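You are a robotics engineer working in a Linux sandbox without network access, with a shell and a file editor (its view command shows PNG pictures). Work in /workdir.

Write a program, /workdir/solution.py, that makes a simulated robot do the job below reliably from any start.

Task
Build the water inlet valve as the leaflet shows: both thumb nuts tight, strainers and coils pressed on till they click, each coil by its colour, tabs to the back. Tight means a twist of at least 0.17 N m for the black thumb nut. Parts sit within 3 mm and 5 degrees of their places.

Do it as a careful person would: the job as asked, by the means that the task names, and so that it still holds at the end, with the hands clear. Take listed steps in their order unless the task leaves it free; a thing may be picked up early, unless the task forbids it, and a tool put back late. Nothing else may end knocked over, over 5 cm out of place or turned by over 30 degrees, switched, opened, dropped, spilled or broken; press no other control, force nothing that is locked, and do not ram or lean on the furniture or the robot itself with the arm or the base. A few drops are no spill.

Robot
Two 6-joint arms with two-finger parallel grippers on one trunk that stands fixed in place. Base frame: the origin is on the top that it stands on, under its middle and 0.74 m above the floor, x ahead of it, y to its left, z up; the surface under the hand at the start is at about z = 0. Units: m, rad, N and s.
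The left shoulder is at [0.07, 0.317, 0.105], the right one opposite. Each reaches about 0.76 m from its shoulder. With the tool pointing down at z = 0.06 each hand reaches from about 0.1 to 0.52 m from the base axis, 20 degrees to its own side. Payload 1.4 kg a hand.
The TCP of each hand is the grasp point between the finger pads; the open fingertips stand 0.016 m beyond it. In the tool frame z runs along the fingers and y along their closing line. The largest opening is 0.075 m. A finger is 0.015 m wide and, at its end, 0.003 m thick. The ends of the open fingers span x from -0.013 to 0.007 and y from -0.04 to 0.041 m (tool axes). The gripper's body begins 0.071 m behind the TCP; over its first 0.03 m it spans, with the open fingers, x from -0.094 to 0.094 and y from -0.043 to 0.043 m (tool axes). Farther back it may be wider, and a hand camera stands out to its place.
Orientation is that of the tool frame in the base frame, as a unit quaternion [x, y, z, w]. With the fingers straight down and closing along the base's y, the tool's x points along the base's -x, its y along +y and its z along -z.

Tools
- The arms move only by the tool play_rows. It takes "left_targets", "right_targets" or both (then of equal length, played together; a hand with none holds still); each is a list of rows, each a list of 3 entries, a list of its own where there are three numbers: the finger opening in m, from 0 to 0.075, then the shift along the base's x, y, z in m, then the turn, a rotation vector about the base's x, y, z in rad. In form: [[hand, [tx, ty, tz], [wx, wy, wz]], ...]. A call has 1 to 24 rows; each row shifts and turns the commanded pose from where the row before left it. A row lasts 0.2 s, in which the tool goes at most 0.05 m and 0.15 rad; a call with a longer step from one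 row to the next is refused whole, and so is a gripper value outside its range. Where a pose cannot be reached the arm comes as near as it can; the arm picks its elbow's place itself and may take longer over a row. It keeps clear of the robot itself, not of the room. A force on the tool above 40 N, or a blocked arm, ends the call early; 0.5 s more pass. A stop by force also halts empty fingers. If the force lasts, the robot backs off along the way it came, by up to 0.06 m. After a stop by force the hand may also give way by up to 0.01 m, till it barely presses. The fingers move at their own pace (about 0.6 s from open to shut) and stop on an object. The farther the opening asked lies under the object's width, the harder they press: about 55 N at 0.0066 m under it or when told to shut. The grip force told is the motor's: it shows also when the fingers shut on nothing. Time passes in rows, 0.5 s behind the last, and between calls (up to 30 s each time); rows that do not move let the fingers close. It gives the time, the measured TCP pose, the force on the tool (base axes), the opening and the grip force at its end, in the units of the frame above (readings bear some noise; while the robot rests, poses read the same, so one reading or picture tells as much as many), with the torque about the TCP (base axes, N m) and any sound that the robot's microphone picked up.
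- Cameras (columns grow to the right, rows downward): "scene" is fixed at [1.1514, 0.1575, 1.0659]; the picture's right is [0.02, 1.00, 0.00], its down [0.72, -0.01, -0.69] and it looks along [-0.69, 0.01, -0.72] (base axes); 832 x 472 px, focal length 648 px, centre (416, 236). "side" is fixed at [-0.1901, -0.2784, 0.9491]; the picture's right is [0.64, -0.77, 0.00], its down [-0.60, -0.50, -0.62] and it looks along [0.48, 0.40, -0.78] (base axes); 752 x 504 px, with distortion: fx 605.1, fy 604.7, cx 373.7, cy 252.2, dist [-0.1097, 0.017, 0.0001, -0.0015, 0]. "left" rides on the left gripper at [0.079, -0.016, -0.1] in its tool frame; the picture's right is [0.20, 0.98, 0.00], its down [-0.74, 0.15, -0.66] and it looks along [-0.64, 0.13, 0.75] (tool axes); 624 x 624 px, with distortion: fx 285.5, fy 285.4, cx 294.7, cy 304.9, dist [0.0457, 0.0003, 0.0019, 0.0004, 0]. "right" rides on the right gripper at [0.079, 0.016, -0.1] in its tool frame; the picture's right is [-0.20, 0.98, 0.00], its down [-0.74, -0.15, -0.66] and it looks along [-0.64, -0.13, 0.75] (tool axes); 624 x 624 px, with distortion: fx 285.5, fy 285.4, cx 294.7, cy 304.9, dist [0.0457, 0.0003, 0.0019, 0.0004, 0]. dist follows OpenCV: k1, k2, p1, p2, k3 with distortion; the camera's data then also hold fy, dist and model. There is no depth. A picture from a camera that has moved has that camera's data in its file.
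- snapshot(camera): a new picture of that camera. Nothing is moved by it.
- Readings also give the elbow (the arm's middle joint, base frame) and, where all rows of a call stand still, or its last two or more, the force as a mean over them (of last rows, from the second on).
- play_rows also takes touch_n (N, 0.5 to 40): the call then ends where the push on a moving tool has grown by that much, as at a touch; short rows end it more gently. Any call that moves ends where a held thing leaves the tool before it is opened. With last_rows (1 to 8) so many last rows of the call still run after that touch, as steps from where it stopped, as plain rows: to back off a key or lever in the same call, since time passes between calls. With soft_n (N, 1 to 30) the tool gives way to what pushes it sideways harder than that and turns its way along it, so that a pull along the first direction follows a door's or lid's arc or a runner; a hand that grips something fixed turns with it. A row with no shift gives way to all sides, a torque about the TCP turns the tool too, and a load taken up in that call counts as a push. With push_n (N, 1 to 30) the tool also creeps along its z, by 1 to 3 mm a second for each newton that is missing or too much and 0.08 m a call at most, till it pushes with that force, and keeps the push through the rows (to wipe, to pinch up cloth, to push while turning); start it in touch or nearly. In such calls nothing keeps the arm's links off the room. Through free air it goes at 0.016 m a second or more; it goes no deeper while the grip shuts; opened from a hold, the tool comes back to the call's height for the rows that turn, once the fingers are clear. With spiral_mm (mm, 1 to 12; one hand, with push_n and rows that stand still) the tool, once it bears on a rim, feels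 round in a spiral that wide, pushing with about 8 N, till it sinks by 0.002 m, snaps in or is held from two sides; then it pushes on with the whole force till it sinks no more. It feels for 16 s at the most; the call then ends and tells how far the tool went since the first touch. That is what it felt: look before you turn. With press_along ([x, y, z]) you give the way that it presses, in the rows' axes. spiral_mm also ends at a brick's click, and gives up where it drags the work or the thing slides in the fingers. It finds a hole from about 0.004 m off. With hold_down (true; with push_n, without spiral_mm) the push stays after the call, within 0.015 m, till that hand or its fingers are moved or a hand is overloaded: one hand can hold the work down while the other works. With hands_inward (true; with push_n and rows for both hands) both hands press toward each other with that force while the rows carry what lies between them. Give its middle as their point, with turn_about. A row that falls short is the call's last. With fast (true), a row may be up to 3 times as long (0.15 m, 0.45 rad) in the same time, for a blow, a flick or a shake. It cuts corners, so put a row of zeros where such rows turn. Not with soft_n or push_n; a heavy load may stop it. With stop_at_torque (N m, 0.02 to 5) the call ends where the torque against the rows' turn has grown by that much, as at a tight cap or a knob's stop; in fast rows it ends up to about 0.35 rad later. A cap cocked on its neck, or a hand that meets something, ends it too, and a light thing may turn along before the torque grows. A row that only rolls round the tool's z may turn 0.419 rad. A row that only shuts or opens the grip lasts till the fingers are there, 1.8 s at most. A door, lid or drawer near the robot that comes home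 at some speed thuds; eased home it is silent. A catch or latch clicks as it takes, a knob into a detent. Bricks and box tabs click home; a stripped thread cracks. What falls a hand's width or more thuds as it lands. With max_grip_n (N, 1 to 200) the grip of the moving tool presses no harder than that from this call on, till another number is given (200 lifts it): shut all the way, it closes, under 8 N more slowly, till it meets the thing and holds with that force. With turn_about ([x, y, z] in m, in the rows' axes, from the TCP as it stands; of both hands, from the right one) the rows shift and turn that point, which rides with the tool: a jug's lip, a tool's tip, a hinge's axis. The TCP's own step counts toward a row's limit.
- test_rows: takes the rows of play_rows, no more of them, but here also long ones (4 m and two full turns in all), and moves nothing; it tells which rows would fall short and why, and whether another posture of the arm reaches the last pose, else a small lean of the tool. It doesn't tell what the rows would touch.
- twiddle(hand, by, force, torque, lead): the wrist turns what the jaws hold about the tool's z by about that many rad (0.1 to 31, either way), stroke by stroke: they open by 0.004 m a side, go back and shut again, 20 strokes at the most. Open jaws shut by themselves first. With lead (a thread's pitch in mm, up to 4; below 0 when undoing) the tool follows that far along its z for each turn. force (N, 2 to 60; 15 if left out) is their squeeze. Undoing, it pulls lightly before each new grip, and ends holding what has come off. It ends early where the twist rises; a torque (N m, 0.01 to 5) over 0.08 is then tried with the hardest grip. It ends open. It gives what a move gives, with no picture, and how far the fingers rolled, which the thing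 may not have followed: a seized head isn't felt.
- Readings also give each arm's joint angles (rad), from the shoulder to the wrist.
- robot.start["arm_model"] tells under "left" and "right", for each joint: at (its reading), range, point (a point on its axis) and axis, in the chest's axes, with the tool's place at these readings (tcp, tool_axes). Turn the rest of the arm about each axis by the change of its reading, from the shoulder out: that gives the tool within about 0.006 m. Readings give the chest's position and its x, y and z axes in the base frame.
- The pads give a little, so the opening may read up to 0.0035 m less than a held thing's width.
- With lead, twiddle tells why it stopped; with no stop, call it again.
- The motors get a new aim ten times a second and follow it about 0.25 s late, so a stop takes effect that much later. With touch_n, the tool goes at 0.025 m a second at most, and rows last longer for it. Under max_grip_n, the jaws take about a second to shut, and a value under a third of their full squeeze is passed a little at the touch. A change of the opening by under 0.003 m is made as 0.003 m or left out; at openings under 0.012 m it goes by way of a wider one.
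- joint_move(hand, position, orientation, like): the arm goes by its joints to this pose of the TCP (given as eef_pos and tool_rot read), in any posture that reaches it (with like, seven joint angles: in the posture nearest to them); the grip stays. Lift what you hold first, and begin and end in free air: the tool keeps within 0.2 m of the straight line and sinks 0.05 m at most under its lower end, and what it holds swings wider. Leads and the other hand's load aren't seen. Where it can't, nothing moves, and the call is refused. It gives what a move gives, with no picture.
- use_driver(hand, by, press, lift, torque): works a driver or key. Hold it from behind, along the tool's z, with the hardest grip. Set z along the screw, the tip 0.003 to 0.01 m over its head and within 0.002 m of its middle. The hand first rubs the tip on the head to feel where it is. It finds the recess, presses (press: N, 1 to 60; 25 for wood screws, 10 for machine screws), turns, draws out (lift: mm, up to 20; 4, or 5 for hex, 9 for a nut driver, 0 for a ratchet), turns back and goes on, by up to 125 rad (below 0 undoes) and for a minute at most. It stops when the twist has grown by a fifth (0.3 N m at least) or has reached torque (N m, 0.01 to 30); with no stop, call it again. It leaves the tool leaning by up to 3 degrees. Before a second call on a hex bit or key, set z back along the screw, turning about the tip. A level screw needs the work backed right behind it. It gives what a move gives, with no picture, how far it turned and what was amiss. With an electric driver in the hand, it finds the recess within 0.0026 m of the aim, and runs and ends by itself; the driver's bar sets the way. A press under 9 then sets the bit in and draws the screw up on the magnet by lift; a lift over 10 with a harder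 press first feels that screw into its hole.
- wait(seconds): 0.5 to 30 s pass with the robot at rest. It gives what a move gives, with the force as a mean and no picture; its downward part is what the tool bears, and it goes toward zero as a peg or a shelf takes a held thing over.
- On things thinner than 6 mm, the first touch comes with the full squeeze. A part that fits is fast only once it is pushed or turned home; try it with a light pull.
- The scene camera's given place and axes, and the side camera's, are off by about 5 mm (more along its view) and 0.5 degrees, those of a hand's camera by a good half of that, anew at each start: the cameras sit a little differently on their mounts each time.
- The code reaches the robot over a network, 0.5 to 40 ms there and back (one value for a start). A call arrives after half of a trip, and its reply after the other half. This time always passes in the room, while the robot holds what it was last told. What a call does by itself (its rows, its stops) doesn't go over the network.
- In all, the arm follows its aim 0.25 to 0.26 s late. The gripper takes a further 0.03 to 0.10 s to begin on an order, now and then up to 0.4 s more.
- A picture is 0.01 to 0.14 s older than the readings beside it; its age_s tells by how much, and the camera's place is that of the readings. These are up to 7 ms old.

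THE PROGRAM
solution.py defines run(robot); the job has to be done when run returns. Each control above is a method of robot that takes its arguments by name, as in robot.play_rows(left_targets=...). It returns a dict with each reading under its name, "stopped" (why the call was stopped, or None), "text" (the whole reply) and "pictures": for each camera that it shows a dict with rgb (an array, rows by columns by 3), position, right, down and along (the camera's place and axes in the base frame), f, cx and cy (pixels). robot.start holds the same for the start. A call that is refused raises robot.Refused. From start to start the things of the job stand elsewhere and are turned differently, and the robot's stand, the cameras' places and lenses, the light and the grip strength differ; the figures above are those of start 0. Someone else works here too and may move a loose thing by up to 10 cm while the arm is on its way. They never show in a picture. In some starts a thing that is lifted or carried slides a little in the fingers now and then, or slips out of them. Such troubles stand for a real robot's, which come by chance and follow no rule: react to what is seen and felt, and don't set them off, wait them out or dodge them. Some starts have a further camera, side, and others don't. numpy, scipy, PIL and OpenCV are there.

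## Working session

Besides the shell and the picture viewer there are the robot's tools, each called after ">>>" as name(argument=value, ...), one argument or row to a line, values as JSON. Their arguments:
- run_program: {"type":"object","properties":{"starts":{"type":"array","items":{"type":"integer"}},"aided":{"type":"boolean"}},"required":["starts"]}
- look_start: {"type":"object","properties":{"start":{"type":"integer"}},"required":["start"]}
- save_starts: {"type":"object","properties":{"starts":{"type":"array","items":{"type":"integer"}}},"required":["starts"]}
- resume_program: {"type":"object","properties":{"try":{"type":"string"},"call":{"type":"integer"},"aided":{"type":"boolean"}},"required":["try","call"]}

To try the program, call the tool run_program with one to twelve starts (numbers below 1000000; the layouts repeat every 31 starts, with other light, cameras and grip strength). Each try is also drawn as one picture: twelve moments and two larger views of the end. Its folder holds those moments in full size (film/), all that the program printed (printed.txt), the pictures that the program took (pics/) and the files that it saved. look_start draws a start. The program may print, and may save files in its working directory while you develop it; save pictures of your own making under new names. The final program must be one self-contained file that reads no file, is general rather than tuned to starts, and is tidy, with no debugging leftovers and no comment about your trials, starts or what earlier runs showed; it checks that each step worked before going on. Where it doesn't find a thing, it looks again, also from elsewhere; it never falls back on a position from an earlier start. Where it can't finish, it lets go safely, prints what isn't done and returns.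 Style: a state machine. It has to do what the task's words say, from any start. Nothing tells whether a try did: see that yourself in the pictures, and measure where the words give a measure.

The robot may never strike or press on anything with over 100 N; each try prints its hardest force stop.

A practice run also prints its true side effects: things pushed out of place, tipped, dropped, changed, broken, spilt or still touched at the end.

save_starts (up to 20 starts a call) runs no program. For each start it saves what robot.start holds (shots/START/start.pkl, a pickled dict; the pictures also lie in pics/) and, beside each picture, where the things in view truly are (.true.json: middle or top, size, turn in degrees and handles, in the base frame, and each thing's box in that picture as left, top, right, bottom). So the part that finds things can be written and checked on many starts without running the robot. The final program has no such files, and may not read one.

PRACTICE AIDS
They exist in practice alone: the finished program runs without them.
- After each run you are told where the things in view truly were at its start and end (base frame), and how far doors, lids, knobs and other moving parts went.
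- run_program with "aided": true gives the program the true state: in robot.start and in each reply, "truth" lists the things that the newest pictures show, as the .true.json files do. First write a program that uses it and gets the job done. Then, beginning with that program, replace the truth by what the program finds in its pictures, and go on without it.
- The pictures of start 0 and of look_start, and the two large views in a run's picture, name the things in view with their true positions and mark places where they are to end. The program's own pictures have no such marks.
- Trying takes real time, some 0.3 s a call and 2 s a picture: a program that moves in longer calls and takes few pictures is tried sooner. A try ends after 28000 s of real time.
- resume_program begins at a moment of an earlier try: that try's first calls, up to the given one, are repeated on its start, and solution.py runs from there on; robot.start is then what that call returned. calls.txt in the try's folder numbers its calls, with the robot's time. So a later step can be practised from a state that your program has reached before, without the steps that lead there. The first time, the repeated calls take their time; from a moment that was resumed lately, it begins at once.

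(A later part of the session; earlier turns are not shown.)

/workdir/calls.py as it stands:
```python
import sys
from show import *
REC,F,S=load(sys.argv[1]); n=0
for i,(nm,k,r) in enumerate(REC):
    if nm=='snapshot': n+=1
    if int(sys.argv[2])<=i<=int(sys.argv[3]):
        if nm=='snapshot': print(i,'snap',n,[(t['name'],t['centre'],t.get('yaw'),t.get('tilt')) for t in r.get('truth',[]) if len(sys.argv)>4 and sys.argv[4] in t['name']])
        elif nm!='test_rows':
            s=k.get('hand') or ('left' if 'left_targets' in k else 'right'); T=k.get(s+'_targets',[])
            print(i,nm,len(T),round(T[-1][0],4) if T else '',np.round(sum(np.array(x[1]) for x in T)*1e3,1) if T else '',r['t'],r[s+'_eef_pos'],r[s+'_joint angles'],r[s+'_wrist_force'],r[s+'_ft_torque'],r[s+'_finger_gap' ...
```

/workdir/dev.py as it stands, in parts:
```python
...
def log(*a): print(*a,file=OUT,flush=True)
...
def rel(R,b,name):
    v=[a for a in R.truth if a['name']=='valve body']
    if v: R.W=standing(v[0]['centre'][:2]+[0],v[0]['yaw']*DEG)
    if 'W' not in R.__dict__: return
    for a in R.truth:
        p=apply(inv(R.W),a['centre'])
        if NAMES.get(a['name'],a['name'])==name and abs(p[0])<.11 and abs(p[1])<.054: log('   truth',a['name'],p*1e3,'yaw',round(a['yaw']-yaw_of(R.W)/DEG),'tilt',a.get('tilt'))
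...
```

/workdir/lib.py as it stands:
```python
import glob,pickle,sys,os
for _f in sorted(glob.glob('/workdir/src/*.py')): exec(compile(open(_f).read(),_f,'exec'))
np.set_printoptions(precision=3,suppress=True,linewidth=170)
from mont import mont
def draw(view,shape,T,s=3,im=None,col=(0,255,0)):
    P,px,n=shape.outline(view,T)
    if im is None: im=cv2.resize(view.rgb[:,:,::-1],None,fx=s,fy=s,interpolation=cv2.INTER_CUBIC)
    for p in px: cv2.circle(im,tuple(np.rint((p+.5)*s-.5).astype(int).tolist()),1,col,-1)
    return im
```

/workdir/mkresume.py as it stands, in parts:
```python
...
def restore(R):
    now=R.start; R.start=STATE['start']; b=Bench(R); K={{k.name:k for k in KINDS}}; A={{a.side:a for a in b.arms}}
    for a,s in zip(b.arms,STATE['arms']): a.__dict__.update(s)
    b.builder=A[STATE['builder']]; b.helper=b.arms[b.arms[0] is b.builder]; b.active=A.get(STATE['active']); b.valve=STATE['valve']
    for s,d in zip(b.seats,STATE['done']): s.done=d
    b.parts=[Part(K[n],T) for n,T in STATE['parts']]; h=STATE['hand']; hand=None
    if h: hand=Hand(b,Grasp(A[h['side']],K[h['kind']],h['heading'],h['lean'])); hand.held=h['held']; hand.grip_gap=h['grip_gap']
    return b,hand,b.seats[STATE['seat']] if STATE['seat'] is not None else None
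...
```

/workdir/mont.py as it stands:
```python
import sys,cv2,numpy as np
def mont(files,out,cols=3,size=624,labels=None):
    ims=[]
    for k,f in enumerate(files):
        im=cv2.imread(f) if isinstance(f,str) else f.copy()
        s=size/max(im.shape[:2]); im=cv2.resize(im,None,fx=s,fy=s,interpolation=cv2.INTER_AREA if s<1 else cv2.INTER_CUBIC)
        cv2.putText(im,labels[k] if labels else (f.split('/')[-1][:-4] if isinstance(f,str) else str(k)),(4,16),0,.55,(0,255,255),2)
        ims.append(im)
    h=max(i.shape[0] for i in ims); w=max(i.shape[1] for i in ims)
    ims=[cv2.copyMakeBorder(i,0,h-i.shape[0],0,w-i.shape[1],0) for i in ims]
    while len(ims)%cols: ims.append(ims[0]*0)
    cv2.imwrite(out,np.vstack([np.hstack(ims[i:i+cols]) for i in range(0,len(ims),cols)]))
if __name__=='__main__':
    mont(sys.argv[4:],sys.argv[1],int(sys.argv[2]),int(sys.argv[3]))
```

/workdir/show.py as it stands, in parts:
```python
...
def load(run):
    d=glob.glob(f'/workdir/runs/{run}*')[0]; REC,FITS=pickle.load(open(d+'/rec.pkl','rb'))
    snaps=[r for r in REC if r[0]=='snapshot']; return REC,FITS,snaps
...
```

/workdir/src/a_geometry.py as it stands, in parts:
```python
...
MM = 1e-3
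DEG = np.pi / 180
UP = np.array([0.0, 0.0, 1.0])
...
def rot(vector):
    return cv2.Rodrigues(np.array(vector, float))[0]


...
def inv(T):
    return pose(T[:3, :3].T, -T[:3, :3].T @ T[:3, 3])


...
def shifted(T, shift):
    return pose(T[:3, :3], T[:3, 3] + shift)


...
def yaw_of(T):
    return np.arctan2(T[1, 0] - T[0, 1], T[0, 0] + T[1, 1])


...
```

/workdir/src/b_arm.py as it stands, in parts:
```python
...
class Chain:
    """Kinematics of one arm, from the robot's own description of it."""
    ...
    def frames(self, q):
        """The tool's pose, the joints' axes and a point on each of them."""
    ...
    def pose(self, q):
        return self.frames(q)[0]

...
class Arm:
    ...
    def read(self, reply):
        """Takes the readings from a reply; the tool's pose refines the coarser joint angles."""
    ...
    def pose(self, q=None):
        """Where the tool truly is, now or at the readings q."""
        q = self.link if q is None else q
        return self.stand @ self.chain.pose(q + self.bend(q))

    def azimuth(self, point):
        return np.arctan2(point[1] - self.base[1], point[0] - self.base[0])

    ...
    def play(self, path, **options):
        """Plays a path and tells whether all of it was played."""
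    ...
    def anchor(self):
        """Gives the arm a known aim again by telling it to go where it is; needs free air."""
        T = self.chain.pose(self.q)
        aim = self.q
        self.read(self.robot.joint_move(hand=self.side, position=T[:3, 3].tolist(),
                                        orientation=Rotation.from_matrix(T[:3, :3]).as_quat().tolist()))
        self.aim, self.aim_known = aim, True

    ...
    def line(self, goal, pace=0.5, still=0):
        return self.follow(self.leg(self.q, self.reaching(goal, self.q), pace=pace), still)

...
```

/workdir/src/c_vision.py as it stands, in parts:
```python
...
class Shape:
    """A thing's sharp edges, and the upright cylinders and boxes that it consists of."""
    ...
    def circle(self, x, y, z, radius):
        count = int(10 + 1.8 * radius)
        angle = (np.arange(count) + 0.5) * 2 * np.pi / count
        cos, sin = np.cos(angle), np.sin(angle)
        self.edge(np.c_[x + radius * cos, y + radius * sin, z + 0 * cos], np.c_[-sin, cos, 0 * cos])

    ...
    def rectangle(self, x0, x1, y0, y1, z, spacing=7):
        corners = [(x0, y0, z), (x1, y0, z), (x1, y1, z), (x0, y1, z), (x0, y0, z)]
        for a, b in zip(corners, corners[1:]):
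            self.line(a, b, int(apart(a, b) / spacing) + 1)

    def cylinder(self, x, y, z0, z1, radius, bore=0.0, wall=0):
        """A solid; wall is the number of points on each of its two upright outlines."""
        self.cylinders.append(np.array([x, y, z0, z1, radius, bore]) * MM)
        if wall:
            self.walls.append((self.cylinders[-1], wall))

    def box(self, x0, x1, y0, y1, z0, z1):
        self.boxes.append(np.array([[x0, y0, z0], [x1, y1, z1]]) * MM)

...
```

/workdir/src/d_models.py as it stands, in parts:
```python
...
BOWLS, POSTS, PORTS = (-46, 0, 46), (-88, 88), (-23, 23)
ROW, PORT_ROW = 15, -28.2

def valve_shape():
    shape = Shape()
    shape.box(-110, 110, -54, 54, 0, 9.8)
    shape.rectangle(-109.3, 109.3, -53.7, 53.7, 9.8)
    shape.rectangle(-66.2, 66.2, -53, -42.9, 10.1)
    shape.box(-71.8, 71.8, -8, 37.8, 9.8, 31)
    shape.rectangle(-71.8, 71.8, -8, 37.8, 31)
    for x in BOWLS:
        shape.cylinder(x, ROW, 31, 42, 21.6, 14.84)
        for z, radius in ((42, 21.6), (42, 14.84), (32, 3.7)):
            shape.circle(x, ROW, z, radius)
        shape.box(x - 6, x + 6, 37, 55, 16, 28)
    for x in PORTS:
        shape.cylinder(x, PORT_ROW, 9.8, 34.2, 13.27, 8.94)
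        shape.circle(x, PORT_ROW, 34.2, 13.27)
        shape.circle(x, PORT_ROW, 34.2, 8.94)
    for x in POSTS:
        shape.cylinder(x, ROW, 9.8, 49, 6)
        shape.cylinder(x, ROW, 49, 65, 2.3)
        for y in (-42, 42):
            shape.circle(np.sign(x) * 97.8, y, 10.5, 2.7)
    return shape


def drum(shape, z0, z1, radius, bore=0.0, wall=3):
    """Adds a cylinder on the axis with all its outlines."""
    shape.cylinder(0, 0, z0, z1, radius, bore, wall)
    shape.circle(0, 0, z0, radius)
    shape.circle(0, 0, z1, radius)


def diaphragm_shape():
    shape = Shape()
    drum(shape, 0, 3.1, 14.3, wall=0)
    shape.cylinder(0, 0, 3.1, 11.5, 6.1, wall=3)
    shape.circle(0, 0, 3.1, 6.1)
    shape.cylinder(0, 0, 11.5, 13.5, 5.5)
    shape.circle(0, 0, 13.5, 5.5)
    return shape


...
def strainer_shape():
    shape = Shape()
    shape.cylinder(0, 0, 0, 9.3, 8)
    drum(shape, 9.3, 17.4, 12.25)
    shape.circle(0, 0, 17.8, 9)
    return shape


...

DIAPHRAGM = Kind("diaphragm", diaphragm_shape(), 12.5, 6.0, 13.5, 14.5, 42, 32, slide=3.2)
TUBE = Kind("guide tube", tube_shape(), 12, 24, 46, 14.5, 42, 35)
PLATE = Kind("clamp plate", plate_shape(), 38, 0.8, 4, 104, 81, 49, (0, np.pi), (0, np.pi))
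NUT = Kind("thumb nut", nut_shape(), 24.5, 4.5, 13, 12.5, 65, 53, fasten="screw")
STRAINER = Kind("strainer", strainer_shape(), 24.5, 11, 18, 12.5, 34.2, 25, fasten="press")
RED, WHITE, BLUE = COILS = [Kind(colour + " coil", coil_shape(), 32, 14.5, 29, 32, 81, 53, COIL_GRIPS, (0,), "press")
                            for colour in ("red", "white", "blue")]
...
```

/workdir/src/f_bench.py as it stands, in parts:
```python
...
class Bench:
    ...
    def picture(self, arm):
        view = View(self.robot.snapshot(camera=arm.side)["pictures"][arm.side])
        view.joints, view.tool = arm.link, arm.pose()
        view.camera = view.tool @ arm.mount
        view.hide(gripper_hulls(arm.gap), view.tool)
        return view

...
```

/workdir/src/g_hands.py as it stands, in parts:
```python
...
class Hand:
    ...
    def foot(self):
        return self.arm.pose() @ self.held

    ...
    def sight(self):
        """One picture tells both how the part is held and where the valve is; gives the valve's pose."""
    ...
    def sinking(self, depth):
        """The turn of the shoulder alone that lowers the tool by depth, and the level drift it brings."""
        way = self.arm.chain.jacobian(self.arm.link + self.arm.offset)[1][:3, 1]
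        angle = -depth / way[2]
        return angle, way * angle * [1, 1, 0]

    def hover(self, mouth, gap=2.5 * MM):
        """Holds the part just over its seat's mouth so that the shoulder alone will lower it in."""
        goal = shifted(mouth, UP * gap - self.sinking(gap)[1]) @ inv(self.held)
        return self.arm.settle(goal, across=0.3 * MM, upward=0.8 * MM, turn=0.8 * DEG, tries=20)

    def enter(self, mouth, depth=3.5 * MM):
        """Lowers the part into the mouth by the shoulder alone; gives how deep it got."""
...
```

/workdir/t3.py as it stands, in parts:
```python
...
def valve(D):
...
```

```bash
cd /workdir; grep -n -E "=====|ENTER|at touch|corrected|SPIRAL|lowered|bear |CHECK|truth (guide|clamp|strainer|red|white|blue|black)| held|gap " runs/012_start23/log.txt | sed -n '28,150p' | cut -c1-170
```

```text
124: held [ 0.1  -0.45 40.06]
126: ENTER depth 0.7 off [-0.89 -0.97] F [-5.2 -6.8  0.8]
129: at touch [-1.06 -0.9  -0.33]
131:   truth guide tube [-46.38  12.98  66.  ] yaw -120.0 tilt 1
132: corrected [-1.17 -1.04 -0.  ]
136: held [ 0.28 -0.41 39.73]
138: ENTER depth 0.0 off [-0.52 -1.  ] F [-4.5 -6.3  0.7]
141: at touch [-0.85 -1.09 -0.  ]
143:   truth guide tube [-46.38  12.98  66.  ] yaw -120.0 tilt 0
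145: SPIRAL [-0.5  -0.91 -0.69]
147:   truth guide tube [-46.38  12.98  66.  ] yaw -120.0 tilt 0
148: lowered short 6.1 [-0.27 -0.82] F [ 1.3  0.1 14.8]
149: bear 3 [-0.43 -0.92  5.92] tilt 0.3 F [ 2.1  3.1 17. ]
152: CHECK [-45.88  14.57  35.5 ]
154:   truth guide tube [-45.49  13.42  60.  ] yaw -120.0 tilt 0
155:===== guide tube at +0 mm call 246 t 387.5
161: gap 0.0106 held [ 0.53  0.07 40.19]
170: gap 0.0107 held [ 1.84 -0.33 39.28]
173: held [ 1.84 -0.33 39.28]
177: held [ 1.84 -0.33 39.28]
179: ENTER depth 1.1 off [-0.52 -0.3 ] F [-2.2 -3.3  0.9]
182: at touch [-0.51 -0.29 -0.76]
184:   truth guide tube [ 0.13 13.42 66.  ] yaw -135.0 tilt 0
185:   truth guide tube [-45.49  13.42  60.  ] yaw -120.0 tilt 0
186: corrected [-0.78 -0.63 -0.  ]
190: held [ 2.27 -0.24 38.52]
192: ENTER depth 1.8 off [-0.46 -0.28] F [-2.1 -2.6  1.1]
193: lowered short 0.9 [-0.32 -0.19] F [3.1 2.6 2.9]
194: bear 3 [-0.4  -0.33  0.69] tilt 0.5 F [2.  0.6 5.1]
197: CHECK [-0.11 14.49 35.57]
199:   truth guide tube [ 0.13 13.42 60.  ] yaw -135.0 tilt 0
200:   truth guide tube [-45.49  13.42  60.  ] yaw -120.0 tilt 0
201:===== guide tube at +46 mm call 315 t 483.2
207: gap 0.0106 held [-0.67  0.16 38.95]
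218: gap 0.0107 held [ 0.17  0.07 39.55]
221: held [ 0.17  0.07 39.55]
225: held [ 0.17  0.07 39.55]
227: ENTER depth 2.6 off [-0.89 -0.58] F [-2.7 -2.3  0.7]
228: lowered short 0.0 [-0.47 -0.17] F [4.9 5.2 3.1]
229: bear 3 [-0.61 -0.33 -0.36] tilt 0.5 F [-0.4 -0.8  3.2]
232: CHECK [46.22 14.31 34.92]
234:   truth guide tube [45.75 13.41 60.  ] yaw -149.0 tilt 0
235:   truth guide tube [ 0.13 13.42 60.  ] yaw -135.0 tilt 0
236:   truth guide tube [-45.49  13.42  60.  ] yaw -120.0 tilt 0
237:===== clamp plate at +0 mm call 376 t 572.5
243: gap 0.0378 held [ 0.12 -0.06 11.71]
246: held [ 0.12 -0.06 11.71]
250: held [ 0.12 -0.06 11.71]
252: ENTER depth 5.2 off [-0.92 -0.13] F [-1.3  0.1 -0.1]
253: lowered short 14.6 [-2.25 -1.76] F [-2.1 -0.6 10.6]
254: bear 3 [-2.85 -1.71 14.23] tilt 1.0 F [1.5 2.4 8.4]
257: CHECK [ 0.2  14.51 52.01]
259:   truth clamp plate [-0.79 10.74 66.  ] yaw 180.0 tilt 23
260:===== thumb nut at -88 mm call 407 t 619.9
266: gap 0.0238 held [ 1.   -0.12 19.87]
269: held [ 1.   -0.12 19.87]
273: held [ 1.   -0.12 19.87]
275: ENTER depth -4.2 off [ 0.61 -0.34] F [-3.3 -5.8  3.1]
281:   truth black thumb nut [-87.07  14.28  76.  ] yaw 0.0 tilt 1
283: foot [-12.16   8.53  -0.16] gap 0.0 F [2.1 3.4 3. ] q6 1.4656794150372194
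287: CHECK [-88.06  14.79  52.15]
289:===== thumb nut at +88 mm call 472 t 717.0
295: gap 0.0233 held [ 0.14 -0.09 20.25]
299: held [ 0.14 -0.09 20.25]
303: held [ 0.14 -0.09 20.25]
305: ENTER depth 2.2 off [-0.28 -0.54] F [-4.3 -1.8 -0.2]
311:   truth black thumb nut [88.23 12.99 71.  ] yaw 15.0 tilt 1
313: foot [  0.07  -3.24 -14.52] gap 0.0238 F [6.5 3.8 2.3] q6 2.0496800747560884
315:   truth black thumb nut [87.8  13.89 66.  ] yaw -107.0 tilt 0
318: CHECK [87.83 15.55 57.51]
320:   truth black thumb nut [87.8  13.89 66.  ] yaw -108.0 tilt 0
321:===== strainer at -23 mm call 509 t 789.9
327: gap 0.0232 held [ 0.31  0.29 26.7 ]
336: gap 0.0232 held [ 0.39 -0.07 26.27]
339: held [ 0.39 -0.07 26.27]
343: held [ 0.39 -0.07 26.27]
345: ENTER depth 1.9 off [-0.7  -0.65] F [-2.  -0.8  0.7]
346: lowered short 1.2 [ 0.21 -0.03] F [2.  1.2 2.7]
347: bear 5 [ 0.09 -0.44  0.64] tilt 0.5 F [1.4 1.  9. ]
348: bear 10 [ 0.32 -0.81  0.1 ] tilt 0.5 F [ 1.5  1.6 14.9]
349: bear 15 [ 0.7  -0.72 -0.85] tilt 0.4 F [ 0.3  0.6 18.1]
350: bear 20 [ 0.11 -1.75 -1.96] tilt 0.6 F [-1.  -0.1 22.8]
351: bear 25 [-1.   -2.89 -5.11] tilt 1.3 F [ 1.2  1.  28. ]
352: bear 30 [-1.01 -3.06 -5.52] tilt 1.4 F [ 0.2 -0.3 32.4]
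356: CHECK [-23.62 -28.65  25.01]
357:===== strainer at +23 mm call 573 t 882.4
363: gap 0.023 held [ 0.34  0.1  27.23]
372: gap 0.0232 held [ 0.66 -0.17 26.35]
375: held [ 0.66 -0.17 26.35]
379: held [ 0.66 -0.17 26.35]
381: ENTER depth 3.9 off [-0.67 -0.23] F [-3.  -1.4  1.2]
382: lowered short 1.0 [0.03 0.08] F [1.8 1.2 2.1]
383: bear 5 [-0.02 -0.79  0.32] tilt 0.9 F [0.3 0.9 7.7]
384: bear 10 [ 0.26 -1.25  0.04] tilt 0.9 F [ 0.4  0.2 12.4]
386: bear 15 [ 1.05 -1.14 -1.26] tilt 0.9 F [ 0.5  1.7 16.7]
387: bear 20 [ 0.72 -1.49 -1.81] tilt 1.0 F [ 1.4  1.1 23.1]
388: bear 25 [-1.06 -2.84 -4.87] tilt 1.7 F [ 1.   0.2 26.1]
389: bear 30 [-1.41 -3.25 -6.22] tilt 1.9 F [ 0.   1.2 32.8]
392: CHECK [ 23.07 -28.29  24.55]
393:===== red coil at -46 mm call 640 t 978.2
399: gap 0.031 held [ 0.31 -0.31 30.39]
403: held [ 0.31 -0.31 30.39]
407: held [ 0.31 -0.31 30.39]
409: ENTER depth 1.9 off [-0.39 -0.05] F [-1.6 -0.9  0.6]
410: lowered short 4.1 [-0.1   0.04] F [2.3 2.7 4.3]
411: bear 5 [-0.28 -0.2   3.61] tilt 0.4 F [1.2 3.4 9.1]
412: bear 10 [-0.45 -0.35  3.3 ] tilt 0.5 F [ 0.2  1.5 12.8]
414: bear 15 [-0.22 -0.07  1.99] tilt 0.5 F [ 1.6  2.9 17.8]
415: bear 20 [-0.43 -0.26  1.33] tilt 0.6 F [ 0.7  2.2 22.9]
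416: bear 25 [-1.32 -1.4  -0.21] tilt 0.9 F [-0.5  0.9 27.8]
417: bear 30 [-1.5  -1.63 -3.34] tilt 1.3 F [ 2.9  4.4 33.8]
420: CHECK [-46.2   14.35  56.42]
421:===== white coil at +0 mm call 676 t 1026.2
427: gap 0.031 held [-0.8  -0.08 30.09]
430: held [-0.8  -0.08 30.09]
434: held [-0.8  -0.08 30.09]
436: ENTER depth 1.2 off [-0.48 -0.  ] F [-1.2  1.2  2.1]
439: at touch [-0.65 -0.38 -0.2 ]
440: corrected [-0.73 -0.49 -0.  ]
444: held [-0.68 -0.06 29.89]
446: ENTER depth 4.7 off [-0.37 -0.5 ] F [-1.9 -0.3  1. ]
447: lowered short 2.4 [0.02 0.15] F [3.2 3.9 4.5]
448: bear 5 [-0.08  0.08  1.96] tilt 0.4 F [1.3 1.3 7.7]
```

```bash
cd /workdir; python - <<'E'
import re
s=open('src/d_models.py').read()
old=s[s.index('def valve_shape'):s.index('def drum')]
new='''def valve_shape():
    shape = Shape()
    shape.box(-110, 110, -54, 54, 0, 10.8)
    shape.rectangle(-109.3, 109.3, -53.7, 53.7, 10.8)
    shape.rectangle(-66.2, 66.2, -53, -42.9, 11.1)
    shape.box(-71.8, 71.8, -8, 37.8, 10.8, 32)
    shape.rectangle(-71.8, 71.8, -8, 37.8, 32)
    for x in BOWLS:
        shape.cylinder(x, ROW, 32, 43, 21.6, 14.84)
        for z, radius in ((43, 21.6), (43, 14.84), (33, 3.7)):
            shape.circle(x, ROW, z, radius)
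        shape.box(x - 6, x + 6, 37, 55, 17, 29)
    for x in PORTS:
        shape.cylinder(x, PORT_ROW, 10.8, 35.2, 13.27, 8.94)
        shape.circle(x, PORT_ROW, 35.2, 13.27)
        shape.circle(x, PORT_ROW, 35.2, 8.94)
    for x in POSTS:
        shape.cylinder(x, ROW, 10.8, 51, 6)
        shape.cylinder(x, ROW, 51, 65, 2.3)
        for y in (-42, 42):
            shape.circle(np.sign(x) * 97.8, y, 11.5, 2.7)
    return shape


'''
s=s.replace(old,new)
s=s.replace('drum(shape, 0, 3.1, 14.3, wall=0)','drum(shape, 0, 3.1, 14.5, wall=0)')
s=s.replace('12.5, 6.0, 13.5, 14.5, 42, 32, slide=3.2','12.5, 6.0, 13.5, 14.5, 43, 33, slide=3.2')
s=s.replace('12, 24, 46, 14.5, 42, 35','12, 24, 46, 14.5, 43, 37').replace('104, 81, 49,','104, 83, 51,').replace('12.5, 65, 53, fasten','12.5, 65, 55, fasten').replace('12.5, 34.2, 25, fasten','12.5, 35.2, 25.8, fasten').replace('32, 81, 53, COIL','32, 83, 55, COIL')
s=s.replace('drum(shape, 9.3, 17.4, 12.25)\n    shape.circle(0, 0, 17.8, 9)','drum(shape, 9.4, 17.5, 12.35)\n    shape.circle(0, 0, 17.9, 9.07)').replace('shape.cylinder(0, 0, 0, 9.3, 8)','shape.cylinder(0, 0, 0, 9.4, 8)')
open('src/d_models.py','w').write(s)
E
python calls.py 012_start23 205 235 | cut -c1-200; sed -n 118,124p runs/012_start23/log.txt | cut -c1-150; python - <<'E'
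exec(open('/workdir/lib.py').read())
import pickle
st=pickle.load(open('/workdir/shots/0/start.pkl','rb'))
c=Chain(st,'right'); T,ax,p=c.frames(np.array([0,.44,1.27,1.43,1.57,0])); print(T[:3,3],ax,p,c.low,c.high,sep='\n')
E
```

```text
205 snap 41 []
206 play_rows 5 0.032 [ -2.5  -0.1 -15.1] 327.3 [0.1445, -0.0142, 0.0727] [1.285, 0.339, 0.0, 1.648, 1.213, 1.569, -0.012] [0.1, -0.9, 0.9] [-0.03, 0.07, 0.0] 0.0322 0.1 []
207 play_rows 8 0.032 [ -0.1  -0.2 -26.3] 329.4 [0.1442, -0.0137, 0.0469] [1.286, 0.363, 0.0, 1.721, 1.119, 1.569, -0.012] [0.6, -1.2, 0.8] [-0.03, 0.0, -0.02] 0.0322 0.0 []
208 snap 42 []
209 play_rows 3 0.032 [-1.1  1.1 -3.3] 330.7 [0.143, -0.0124, 0.0407] [1.283, 0.368, 0.0, 1.737, 1.093, 1.555, -0.012] [-0.7, -0.4, -0.3] [0.02, -0.01, 0.0] 0.0322 0.1 []
210 play_rows 1 0.0 [0. 0. 0.] 331.6 [0.1433, -0.0124, 0.0407] [1.283, 0.368, 0.0, 1.737, 1.093, 1.555, -0.012] [0.5, 1.0, 3.0] [0.12, -0.04, -0.02] 0.0108 50.7 []
211 play_rows 8 0.0 [ 1.3 -0.1 25.4] 333.8 [0.1444, -0.0134, 0.0614] [1.279, 0.356, 0.0, 1.67, 1.18, 1.559, -0.014] [0.3, 1.2, -1.4] [0.03, 0.0, -0.02] 0.0107 49.7 []
212 snap 43 []
213 play_rows 20 0.0 [115.2 -38.4  25.4] 338.5 [0.2592, -0.0519, 0.0933] [0.915, 0.394, 0.0, 1.487, 1.309, 1.566, -0.175] [-1.3, -1.1, -0.2] [-0.01, 0.01, 0.01] 0.0107 49.9 []
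214 snap 44 []
215 play_rows 3 0.0 [-1.  -0.6 -5.5] 339.8 [0.2586, -0.0501, 0.0856] [0.916, 0.403, 0.0, 1.504, 1.285, 1.56, -0.162] [-0.1, -0.6, 0.1] [0.06, -0.03, 0.0] 0.0107 50.5 []
216 play_rows 3 0.0 [0.1 0.2 0. ] 341.0 [0.2589, -0.05, 0.0859] [0.915, 0.401, 0.0, 1.504, 1.283, 1.56, -0.162] [-0.1, -0.2, -1.1] [0.02, -0.01, -0.03] 0.0107 50.0 []
217 play_rows 3 0.0 [ 0.1 -0.1  0. ] 342.1 [0.2591, -0.0503, 0.0862] [0.915, 0.398, 0.0, 1.508, 1.281, 1.56, -0.162] [-2.0, -1.2, -1.2] [0.05, -0.03, -0.03] 0.0107 49.8 []
218 play_rows 3 0.0 [-0.1  0.1  0.8] 343.3 [0.2578, -0.0514, 0.0863] [0.915, 0.4, 0.0, 1.508, 1.288, 1.557, -0.162] [-4.0, -3.3, -1.0] [0.03, -0.01, -0.05] 0.0107 49.6 []
219 play_rows 3 0.0 [ 0.  -0.1 -0.3] 344.4 [0.2585, -0.0507, 0.0862] [0.915, 0.4, 0.0, 1.506, 1.285, 1.557, -0.162] [-3.4, -3.1, -3.1] [0.04, -0.02, -0.03] 0.0107 49.9 []
220 play_rows 3 0.0 [ 0.1 -0.1 -0.5] 345.6 [0.2584, -0.0506, 0.0862] [0.915, 0.4, 0.0, 1.508, 1.283, 1.557, -0.162] [-2.9, -3.3, -0.3] [0.07, -0.03, -0.02] 0.0107 50.0 []
221 play_rows 3 0.0 [-0.1  0.1  0.6] 346.7 [0.2579, -0.0511, 0.0863] [0.915, 0.4, 0.0, 1.508, 1.286, 1.557, -0.162] [-2.8, -3.3, -1.4] [0.06, -0.05, -0.04] 0.0107 49.8 []
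222 play_rows 1 0.0 [0. 0. 0.] 347.5 [0.2579, -0.0511, 0.0863] [0.915, 0.4, 0.0, 1.508, 1.286, 1.557, -0.162] [-3.0, -3.7, -2.2] [0.07, -0.01, -0.02] 0.0107 49.8 []
223 snap 45 []
224 play_rows 3 0.0 [ 0.8 -0.9  0.1] 348.7 [0.2595, -0.0518, 0.0865] [0.915, 0.398, 0.0, 1.508, 1.285, 1.567, -0.162] [-1.6, 0.2, -0.5] [-0.01, 0.01, -0.05] 0.0107 50.0 []
225 play_rows 3 0.0 [-0.5  0.2 -0.5] 349.9 [0.2585, -0.0526, 0.0852] [0.915, 0.403, 0.0, 1.508, 1.29, 1.564, -0.162] [-2.9, -3.8, -2.2] [0.02, -0.03, -0.02] 0.0107 50.2 []
226 play_rows 3 0.0 [ 0.2 -0.1 -0. ] 351.0 [0.2584, -0.0518, 0.0861] [0.915, 0.4, 0.0, 1.508, 1.288, 1.562, -0.162] [-4.1, -4.9, -3.0] [0.09, -0.07, -0.01] 0.0107 49.7 []
227 play_rows 6 0.0 [ -0.8  -0.7 -10.6] 352.8 [0.2579, -0.0522, 0.0829] [0.915, 0.414, 0.0, 1.504, 1.292, 1.564, -0.162] [-5.2, -6.8, 0.8] [0.06, -0.01, -0.03] 0.0107 49.6 []
228 snap 46 []
229 play_rows 5 0.0 [ 0.5  1.4 10.5] 354.4 [0.2579, -0.052, 0.0832] [0.918, 0.41, 0.0, 1.506, 1.29, 1.567, -0.164] [0.2, -1.1, -1.9] [0.04, 0.05, -0.02] 0.0107 50.0 []
230 play_rows 3 0.0 [ 0.2 -0.1 -0.5] 355.6 [0.2592, -0.0517, 0.0851] [0.915, 0.405, 0.0, 1.506, 1.286, 1.566, -0.164] [-2.9, -2.7, -2.5] [0.04, 0.0, 0.0] 0.0107 49.7 []
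231 play_rows 1 0.0 [0. 0. 0.] 356.4 [0.2588, -0.0522, 0.0851] [0.915, 0.405, 0.0, 1.506, 1.29, 1.566, -0.164] [-3.6, -4.4, -3.4] [0.06, 0.0, -0.04] 0.0107 50.3 []
232 snap 47 []
233 play_rows 3 0.0 [ 0.1 -0.2  0.4] 357.6 [0.2598, -0.0505, 0.0857] [0.915, 0.401, 0.0, 1.506, 1.281, 1.562, -0.164] [-2.2, -1.5, -1.7] [0.02, -0.03, 0.0] 0.0107 50.7 []
234 play_rows 3 0.0 [ 0.2 -0.1  0.4] 358.8 [0.2582, -0.0516, 0.0858] [0.915, 0.401, 0.0, 1.506, 1.288, 1.559, -0.164] [-2.8, -2.7, -2.1] [0.04, -0.01, -0.01] 0.0107 49.9 []
235 play_rows 3 0.0 [ 0.4 -0.3 -0.2] 359.9 [0.2588, -0.0519, 0.0859] [0.915, 0.401, 0.0, 1.506, 1.288, 1.564, -0.164] [-3.2, -2.6, -2.6] [0.06, -0.04, 0.01] 0.0107 49.8 []
   fit#44 guide tube q=0.85 n=66 at [267.91 -39.86  52.24] tilt 0.4 moved [-0.14 -0.06  0.05] [-0.1   0.15 -0.  ]
   fit#44 valve q=0.88 n=528 at [301.7  -73.79   0.35] tilt 0.4 moved [-1.28 -0.35  0.35] [-0.38 -0.16 -0.12]
 held [ 0.1  -0.45 40.06]
   settle True calls=7 from [-0.67  0.73 -7.66] [-0.16 -0.16 -0.54] to [ 0.08  0.22 -0.62] [-0.22 -0.52  0.14]
   fit#45 guide tube q=0.80 n=66 at [266.95 -39.31  45.2 ] tilt 0.5 moved [-0.1  -0.07  0.06] [-0.11  0.06  0.  ]
   fit#45 valve q=0.87 n=519 at [302.26 -74.97   0.59] tilt 0.6 moved [ 0.56 -1.18  0.59] [-0.55 -0.15  0.03]
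 held [ 0.1  -0.45 40.06]
[ 0.4   -0.3    0.129]
[[ 0.     0.     1.   ]
 [-0.     1.     0.   ]
 [-0.     1.     0.   ]
 [-0.     1.     0.   ]
 [-1.    -0.    -0.002]
 [ 0.002  0.001 -1.   ]]
[[ 0.06  -0.3    0.064]
 [ 0.08  -0.3    0.105]
 [ 0.192 -0.3    0.344]
 [ 0.443 -0.3    0.369]
 [ 0.483 -0.3    0.295]
 [ 0.444 -0.3    0.26 ]]
[-2.583 -1.536  0.035 -1.536  0.035 -2.059]
[3.019 2.059 3.054 1.536 3.107 2.059]
```

```bash
cd /workdir; cat > x3.py <<'E'
def experiment(R):
    b,h,seat=restore(R); arm=h.arm; kind=h.kind; rng=np.random.default_rng(1)
    arm.read(R.wait(seconds=.5)); turn=yaw_of(inv(b.valve)@h.foot())
    az=arm.azimuth(h.foot()[:3,3]); out=np.array([np.cos(az),np.sin(az),0]); side=np.cross(UP,out); B=np.array([out,side,UP])
    arm.anchor(); valve=h.sight(); e2=np.eye(6)
    def rel3(): return B@(h.foot()-mouth)[:3,3]*1e3
    for i in range(66):
        mode=('plain','dither','tilt')[i%3]
        mouth=valve@seat.pose(turn,kind.mouth); off=rng.uniform(-1.2,1.2,2)*MM*(mode!='plain'); tilt=5*DEG*(mode=='tilt')
        goal=shifted(pose(rot(-side*tilt)@mouth[:3,:3],mouth[:3,3]),out*(off[0]+.6*MM*(mode=='tilt'))+side*off[1])
        gap=2.0*MM+14.5*MM*np.sin(tilt)
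        arm.line(shifted(goal,UP*5*MM)@inv(h.held)); arm.anchor(); n=R.n
        h.hover(goal,gap); nh=R.n-n; arm.play([arm.aim]); valve=h.sight(); mouth=valve@seat.pose(turn,kind.mouth)
        p0=rel3(); pred=p0[:2]+(B@h.sinking(p0[2]*MM)[1])[:2]*1e3
        d=h.enter(mouth,5*MM); p1=rel3(); F=B@arm.force; ds=[]
        if d<2.5*MM:
            aim=arm.aim.copy(); q=arm.q.copy()
            for r0,r1 in((.7,1.5),(1.5,2.3),(2.3,3.1)):
                a=np.arange(22)*2*np.pi/7.33; r=np.linspace(r0,r1,22)*DEG
                arm.play([aim+e2[3]*x+e2[4]*y for x,y in zip(r*np.cos(a),r*np.sin(a))]+[aim]); p=rel3(); ds.append(p)
                if p[2]<-2.5: break
        log('TRIAL',mode,nh,'pred',pred,'h %.1f'%p0[2],'after',p1,'F',F,'IN' if d>2.5*MM else 'stuck',*ds)
        q=arm.q; ang=h.sinking(-(4*MM-rel3()[2]*MM))[0]; arm.play([q+e2[1]*(-arm.FRICTION[1]+ang*k/3) for k in range(4)])
    b.picture(arm); rel(R,b,'guide tube'); rel(R,b,'diaphragm')
E
python mkresume.py 012_start23 214 x3.py
```

```text
(no output)
```

>>> resume_program(
  try="012_start23",
  call=214,
  aided=true,
)

```text
start 23: the program ran to its end; ended at 1541 s after 735 calls; force stops 0; side effects: valve guide is still touched; picture: runs/016_start23/film.png
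truly, at the start (base frame, m): valve body middle [0.29, -0.073, 0.033], turned -26.0 degrees; diaphragm middle [0.124, 0.221, 0.007], turned -11.0 degrees; guide tube middle [0.326, 0.28, 0.027], turned -90.0 degrees; diaphragm middle [0.256, 0.21, 0.011], turned -90.0 degrees; guide tube middle [0.326, 0.21, 0.027], turned -90.0 degrees; diaphragm middle [0.256, 0.14, 0.011], turned -90.0 degrees; guide tube middle [0.326, 0.14, 0.027], turned -90.0 degrees; clamp plate middle [0.354, -0.35, 0.018], turned -90.0 degrees; black thumb nut middle [0.421, -0.29, 0.011], turned -90.0 degrees; strainer middle [0.396, 0.225, 0.013], turned -90.0 degrees; black thumb nut middle [0.421, -0.37, 0.011], turned -90.0 degrees; strainer middle [0.396, 0.155, 0.013], turned -90.0 degrees; red coil middle [0.239, -0.368, 0.019], turned -48.0 degrees; white coil middle [0.269, -0.458, 0.019], turned -15.0 degrees; blue coil middle [0.26, -0.278, 0.019], turned -90.0 degrees; coil tray middle [0.334, -0.35, 0.008], turned -90.0 degrees
truly, at the end (base frame, m): valve body middle [0.29, -0.073, 0.033], turned -26.0 degrees; diaphragm middle [0.296, -0.06, 0.04], turned -85.0 degrees; guide tube middle [0.326, 0.28, 0.027], turned -90.0 degrees; diaphragm middle [0.338, -0.08, 0.04], turned -146.0 degrees; guide tube middle [0.326, 0.21, 0.027], turned -90.0 degrees; diaphragm middle [0.254, -0.041, 0.04], turned 154.0 degrees; guide tube middle [0.253, -0.043, 0.067], turned -144.0 degrees; clamp plate middle [0.354, -0.35, 0.018], turned -90.0 degrees; black thumb nut middle [0.421, -0.29, 0.011], turned -90.0 degrees; strainer middle [0.396, 0.225, 0.013], turned -90.0 degrees; black thumb nut middle [0.421, -0.37, 0.011], turned -90.0 degrees; strainer middle [0.396, 0.155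, 0.013], turned -90.0 degrees; red coil middle [0.239, -0.368, 0.019], turned -48.0 degrees; white coil middle [0.269, -0.458, 0.019], turned -15.0 degrees; blue coil middle [0.26, -0.278, 0.019], turned -90.0 degrees; seal tray middle [0.334, 0.21, 0.007], turned -90.0 degrees
```

```bash
cd /workdir; grep TRIAL runs/016_start23/log.txt | sort -s -k2,2 | cut -c7-200; tail -5 runs/016_start23/log.txt | cut -c1-200
```

```text
dither 4 pred [-1.01  1.56] h 2.2 after [-1.19  1.55 -0.59] F [-2.78  0.59  2.1 ] stuck [-1.49  1.55 -0.64] [-1.62  1.49 -0.35] [-2.17  1.05 -0.53]
dither 3 pred [ 0.2  -0.91] h 1.4 after [-0.19 -0.91 -2.59] F [-0.92 -0.61  2.6 ] IN
dither 8 pred [-0.25 -0.39] h 2.5 after [-0.74 -0.41 -2.83] F [-2.12 -0.55 -0.2 ] IN
dither 2 pred [ 0.47 -1.06] h 1.6 after [ 0.2  -1.39 -0.42] F [-3.81 -0.36  2.6 ] stuck [-0.07 -1.4  -0.54] [-0.34 -1.41 -0.46] [ 0.03  0.25 -4.88]
dither 2 pred [ 0.18 -1.14] h 1.7 after [-0.12 -1.41 -0.66] F [-3.47 -0.47  3.  ] stuck [-0.27 -1.41 -0.68] [-0.29 -1.41 -0.64] [-0.32 -1.41 -0.64]
dither 2 pred [0.51 1.25] h 0.8 after [ 0.62  1.27 -0.92] F [-5.06 -0.08  2.1 ] stuck [ 0.27  1.27 -0.93] [ 0.04  1.29 -0.97] [-1.77  0.49 -1.  ]
dither 4 pred [-0.48 -1.73] h 2.2 after [-0.75 -1.97 -0.97] F [-4.87 -0.31  2.  ] stuck [-0.72 -1.93 -0.95] [-0.86 -1.93 -0.79] [-1.12 -1.87 -0.69]
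dither 1 pred [ 0.38 -0.13] h 2.1 after [-0.5  -0.32 -3.5 ] F [-1.34 -0.56  1.5 ] IN
dither 3 pred [0.83 0.21] h 1.8 after [-1.01  0.17 -6.17] F [-4.93  0.41 -0.2 ] IN
dither 3 pred [0.8  0.69] h 1.5 after [-0.52  0.39 -4.05] F [-2.86 -0.11  1.1 ] IN
dither 2 pred [0.41 0.48] h 2.4 after [-0.99  0.44 -3.37] F [-3.72 -0.16  0.5 ] IN
dither 1 pred [0.69 0.83] h 1.7 after [ 0.02  0.66 -2.88] F [-2.14 -0.05  1.6 ] IN
dither 4 pred [ 0.05 -2.  ] h 1.7 after [-0.34 -2.01 -0.75] F [-5.75  0.78  1.8 ] stuck [-0.34 -2.01 -0.69] [-0.3  -2.01 -0.73] [-0.68 -2.02 -0.67]
dither 3 pred [ 0.3  -0.71] h 1.6 after [-0.34 -1.04 -3.23] F [-0.33  0.25  0.7 ] IN
dither 2 pred [ 0.82 -1.74] h 2.0 after [ 0.18 -1.75 -0.69] F [-5.9  -0.62  2.3 ] stuck [ 0.07 -2.08 -0.7 ] [-0.14 -2.09 -0.73] [-0.88 -2.22 -0.75]
dither 1 pred [ 0.07 -1.26] h 2.3 after [-0.4  -1.27 -0.78] F [-5.4   0.03  2.1 ] stuck [-0.51 -1.32 -0.87] [-0.74 -1.32 -0.61] [-0.95 -1.33 -0.58]
dither 3 pred [-0.07  1.24] h 1.8 after [-0.35  1.25 -1.26] F [-2.47 -0.44  2.6 ] stuck [-0.64  1.25 -1.23] [-0.95  1.43 -1.13] [-1.61  1.01 -1.31]
dither 2 pred [ 0.88 -0.36] h 1.4 after [ 0.06 -0.38 -3.49] F [-2.36 -0.09  0.5 ] IN
dither 4 pred [-0.72 -1.34] h 2.5 after [-1.03 -1.34 -0.93] F [-4.36  0.49  2.1 ] stuck [-1.05 -1.42 -0.92] [-1.11 -1.43 -0.84] [-0.95 -1.54 -0.9 ]
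dither 2 pred [-0.75 -0.87] h 1.6 after [-1.3  -1.21 -1.02] F [-3.37 -0.26  2.8 ] stuck [-1.63 -1.22 -1.02] [-1.88 -1.22 -0.91] [-1.79 -1.22 -0.92]
dither 4 pred [0.37 0.19] h 1.9 after [-0.74  0.16 -4.21] F [-3.37  0.38  0.  ] IN
dither 2 pred [-0.71 -1.21] h 1.8 after [-0.99 -1.27 -0.88] F [-4.53  0.22  2.5 ] stuck [-0.81 -1.4  -0.7 ] [-0.8  -1.4  -0.72] [-0.89 -1.4  -0.69]
plain 3 pred [0.27 1.56] h 2.7 after [-0.1   1.54 -0.95] F [-3.65 -0.23  2.7 ] stuck [-0.41  1.48 -0.96] [-0.38  1.49 -0.96] [ 0.26  1.42 -5.53]
plain 4 pred [0.38 0.68] h 1.9 after [-0.22  0.41 -2.28] F [-1.11 -0.37  1.1 ] stuck [ 0.39  0.42 -5.06]
plain 6 pred [0.42 0.9 ] h 2.2 after [-0.29  0.87 -3.35] F [-1.76  0.13  1.2 ] IN
plain 2 pred [0.56 0.5 ] h 2.0 after [-0.52  0.48 -4.07] F [-2.26 -0.53  1.8 ] IN
plain 4 pred [ 0.02 -0.15] h 1.5 after [-0.91 -0.26 -3.31] F [-2.23 -0.89  0.6 ] IN
plain 2 pred [0.38 0.04] h 2.8 after [-0.87 -0.29 -2.95] F [-2.73 -0.26  1.1 ] IN
plain 2 pred [0.12 1.05] h 2.0 after [ 0.14  1.05 -0.84] F [-0.5  -0.66  3.8 ] stuck [-0.13  1.04 -0.87] [-0.5   1.08 -0.91] [-1.24  1.26 -0.96]
plain 3 pred [0.71 0.77] h 1.8 after [-0.34  0.75 -4.67] F [-2.97  0.19  0.9 ] IN
plain 3 pred [0.48 0.83] h 1.6 after [-0.43  0.84 -3.21] F [-1.64 -0.03  0.6 ] IN
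plain 6 pred [ 0.56 -0.38] h 1.9 after [-0.51 -0.4  -3.38] F [-3.73 -0.94  0.5 ] IN
plain 4 pred [0.52 0.53] h 1.5 after [-0.13  0.32 -1.94] F [-0.7  -0.56  2.7 ] stuck [-0.36  0.34 -5.81]
plain 5 pred [0.77 0.91] h 2.1 after [-0.28  0.88 -4.54] F [-2.55 -0.5   0.9 ] IN
plain 2 pred [0.66 0.26] h 1.4 after [-0.2   0.03 -3.68] F [-4.19  0.11  1.1 ] IN
plain 5 pred [ 0.27 -1.82] h 2.4 after [-0.15 -1.89 -0.86] F [-4.01 -0.9   2.4 ] stuck [-0.37 -1.89 -0.87] [-0.63 -1.9  -0.77] [-0.76 -1.9  -0.76]
plain 2 pred [0.86 0.89] h 1.5 after [ 0.54  0.88 -2.22] F [-2.06  0.66  2.  ] stuck [ 0.52  0.89 -5.12]
plain 4 pred [0.43 0.36] h 1.6 after [-0.54  0.07 -2.91] F [-2.  -0.7  1. ] IN
plain 4 pred [0.51 0.38] h 1.4 after [-0.71  0.2  -5.5 ] F [-5.03  0.2  -0.1 ] IN
plain 3 pred [0.41 0.27] h 2.1 after [-0.69  0.25 -3.04] F [-2.67 -0.34  1.6 ] IN
plain 3 pred [0.45 0.69] h 1.3 after [-0.36  0.71 -3.37] F [-2.16 -0.19  0.7 ] IN
plain 10 pred [ 0.67 -1.19] h 2.6 after [ 0.46 -1.17 -1.02] F [-2.22 -0.11  2.9 ] stuck [ 0.13 -1.17 -0.77] [-0.16 -1.18 -0.7 ] [-1.1  -1.23 -0.62]
plain 5 pred [ 0.76 -0.04] h 2.7 after [ 0.2  -0.18 -2.29] F [-1.37 -0.2   1.8 ] stuck [ 0.55  0.28 -4.81]
plain 2 pred [0.2  0.95] h 1.8 after [ 0.14  0.94 -0.89] F [-2.9   0.11  2.7 ] stuck [-0.58  0.92 -0.74] [-0.89  0.91 -0.8 ] [-1.39  0.48 -0.85]
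tilt 6 pred [-0.34 -1.05] h 3.3 after [-0.52 -1.22  0.53] F [-7.2   1.16  2.5 ] stuck [-0.68 -1.38  0.52] [-0.6  -1.38  0.45] [-0.58 -1.38  0.55]
tilt 6 pred [ 1.   -0.66] h 3.5 after [-0.   -0.77 -3.22] F [-1.23  0.42  1.6 ] IN
tilt 2 pred [-0.65 -0.26] h 2.7 after [-0.73 -0.2  -3.87] F [-0.78 -0.62  1.9 ] IN
tilt 3 pred [-0.08  1.58] h 3.1 after [-0.62  1.26  0.36] F [-5.98 -0.05  1.8 ] stuck [-0.86  1.26  0.29] [-0.91  1.27  0.4 ] [ 0.27  1.29 -3.6 ]
tilt 1 pred [-0.84  1.26] h 3.6 after [-1.4   1.28  0.43] F [-3.44  0.45  3.5 ] stuck [-1.56  1.27  0.43] [-1.72  1.27  0.35] [-1.98  0.78  0.1 ]
tilt 3 pred [0.24 0.26] h 2.3 after [-0.36  0.02 -3.25] F [-1.55 -0.47  0.7 ] IN
tilt 2 pred [0.45 0.97] h 3.0 after [-0.13  0.65 -3.34] F [-2.14 -0.69  0.3 ] IN
tilt 3 pred [0.38 0.42] h 3.4 after [-0.41  0.14 -4.38] F [-1.83  0.2   1.4 ] IN
tilt 6 pred [-0.95  1.47] h 3.2 after [-1.6   1.11  0.61] F [-6.31  0.2   1.3 ] stuck [-1.67  1.11  0.48] [-1.77  1.11  0.47] [-2.13  0.49  0.47]
tilt 3 pred [ 1.3  -1.06] h 3.2 after [ 0.76 -1.19 -0.26] F [-3.87  0.36  3.2 ] stuck [ 0.43 -1.2  -0.27] [ 0.38 -1.2  -0.27] [ 0.18 -1.2  -0.25]
tilt 8 pred [ 0.65 -1.71] h 2.9 after [ 0.21 -1.72 -0.11] F [-4.25  0.83  3.7 ] stuck [-0.06 -1.81 -0.11] [-0.1  -1.81 -0.11] [-0.4  -1.82 -0.14]
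tilt 3 pred [-0.58 -0.96] h 3.6 after [-0.93 -0.97  0.47] F [-6.54  0.66  3.1 ] stuck [-1.24 -1.1   0.43] [-1.51 -1.11  0.53] [-1.37 -1.16  0.44]
tilt 9 pred [0.39 2.77] h 3.6 after [-0.12  2.16  0.5 ] F [-7.25  1.38  3.1 ] stuck [-0.2   2.15  0.4 ] [0.13 2.17 0.18] [ 0.17  2.17 -3.64]
tilt 1 pred [ 0.89 -0.44] h 3.9 after [-0.23 -0.46 -3.89] F [-1.73 -0.23 -0.3 ] IN
tilt 10 pred [-0.69 -0.57] h 3.2 after [-1.11 -0.58  0.51] F [-2.84  0.67  2.7 ] stuck [-1.25 -0.58  0.31] [-1.78 -0.59  0.48] [-1.81 -0.77  0.47]
tilt 6 pred [-0.39 -0.73] h 3.5 after [-1.   -0.85  0.13] F [-6.01  0.31  2.5 ] stuck [-1.04 -0.85  0.08] [-0.92 -0.85  0.08] [-1.01 -0.85  0.17]
tilt 3 pred [ 0.6  -0.86] h 2.7 after [-0.13 -0.66 -3.58] F [-2.89  0.25  0.6 ] IN
tilt 6 pred [-0.05 -0.93] h 3.3 after [-0.22 -0.93  0.55] F [-6.62 -0.04  2.8 ] stuck [-0.41 -0.94  0.56] [-0.56 -0.96  0.41] [-0.64 -1.03  0.46]
tilt 1 pred [-0.52  2.17] h 3.2 after [-0.9   1.99  0.14] F [-4.64 -0.12  2.5 ] stuck [-1.11  2.02  0.06] [-1.16  1.9   0.08] [-1.58  1.68 -0.11]
tilt 2 pred [ 0.68 -0.25] h 2.9 after [-0.08 -0.25 -2.96] F [-1.66 -0.17  2.1 ] IN
tilt 5 pred [ 0.01 -1.48] h 2.6 after [-0.26 -1.67  0.04] F [-6.4  0.   3. ] stuck [-0.51 -1.68  0.04] [-0.59 -1.77 -0.  ] [-0.5  -1.77  0.  ]
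tilt 3 pred [-0.16 -0.13] h 2.9 after [-0.48 -0.12 -0.25] F [-2.11  0.88  2.9 ] stuck [-0.75 -0.24 -0.23] [-1.18 -0.34 -0.18] [-1.31 -0.34 -0.11]
   truth guide tube [-46.41  10.74  67.  ] yaw -118 tilt 4
   truth diaphragm [-0.31 14.31 40.  ] yaw -59 tilt 0
   truth diaphragm [46.21 14.75 40.  ] yaw -120 tilt 0
   truth diaphragm [-46.38  12.98  40.  ] yaw 180 tilt 0
calls 735 pictures 68 t 1540.5 cpu 9.440709438
```

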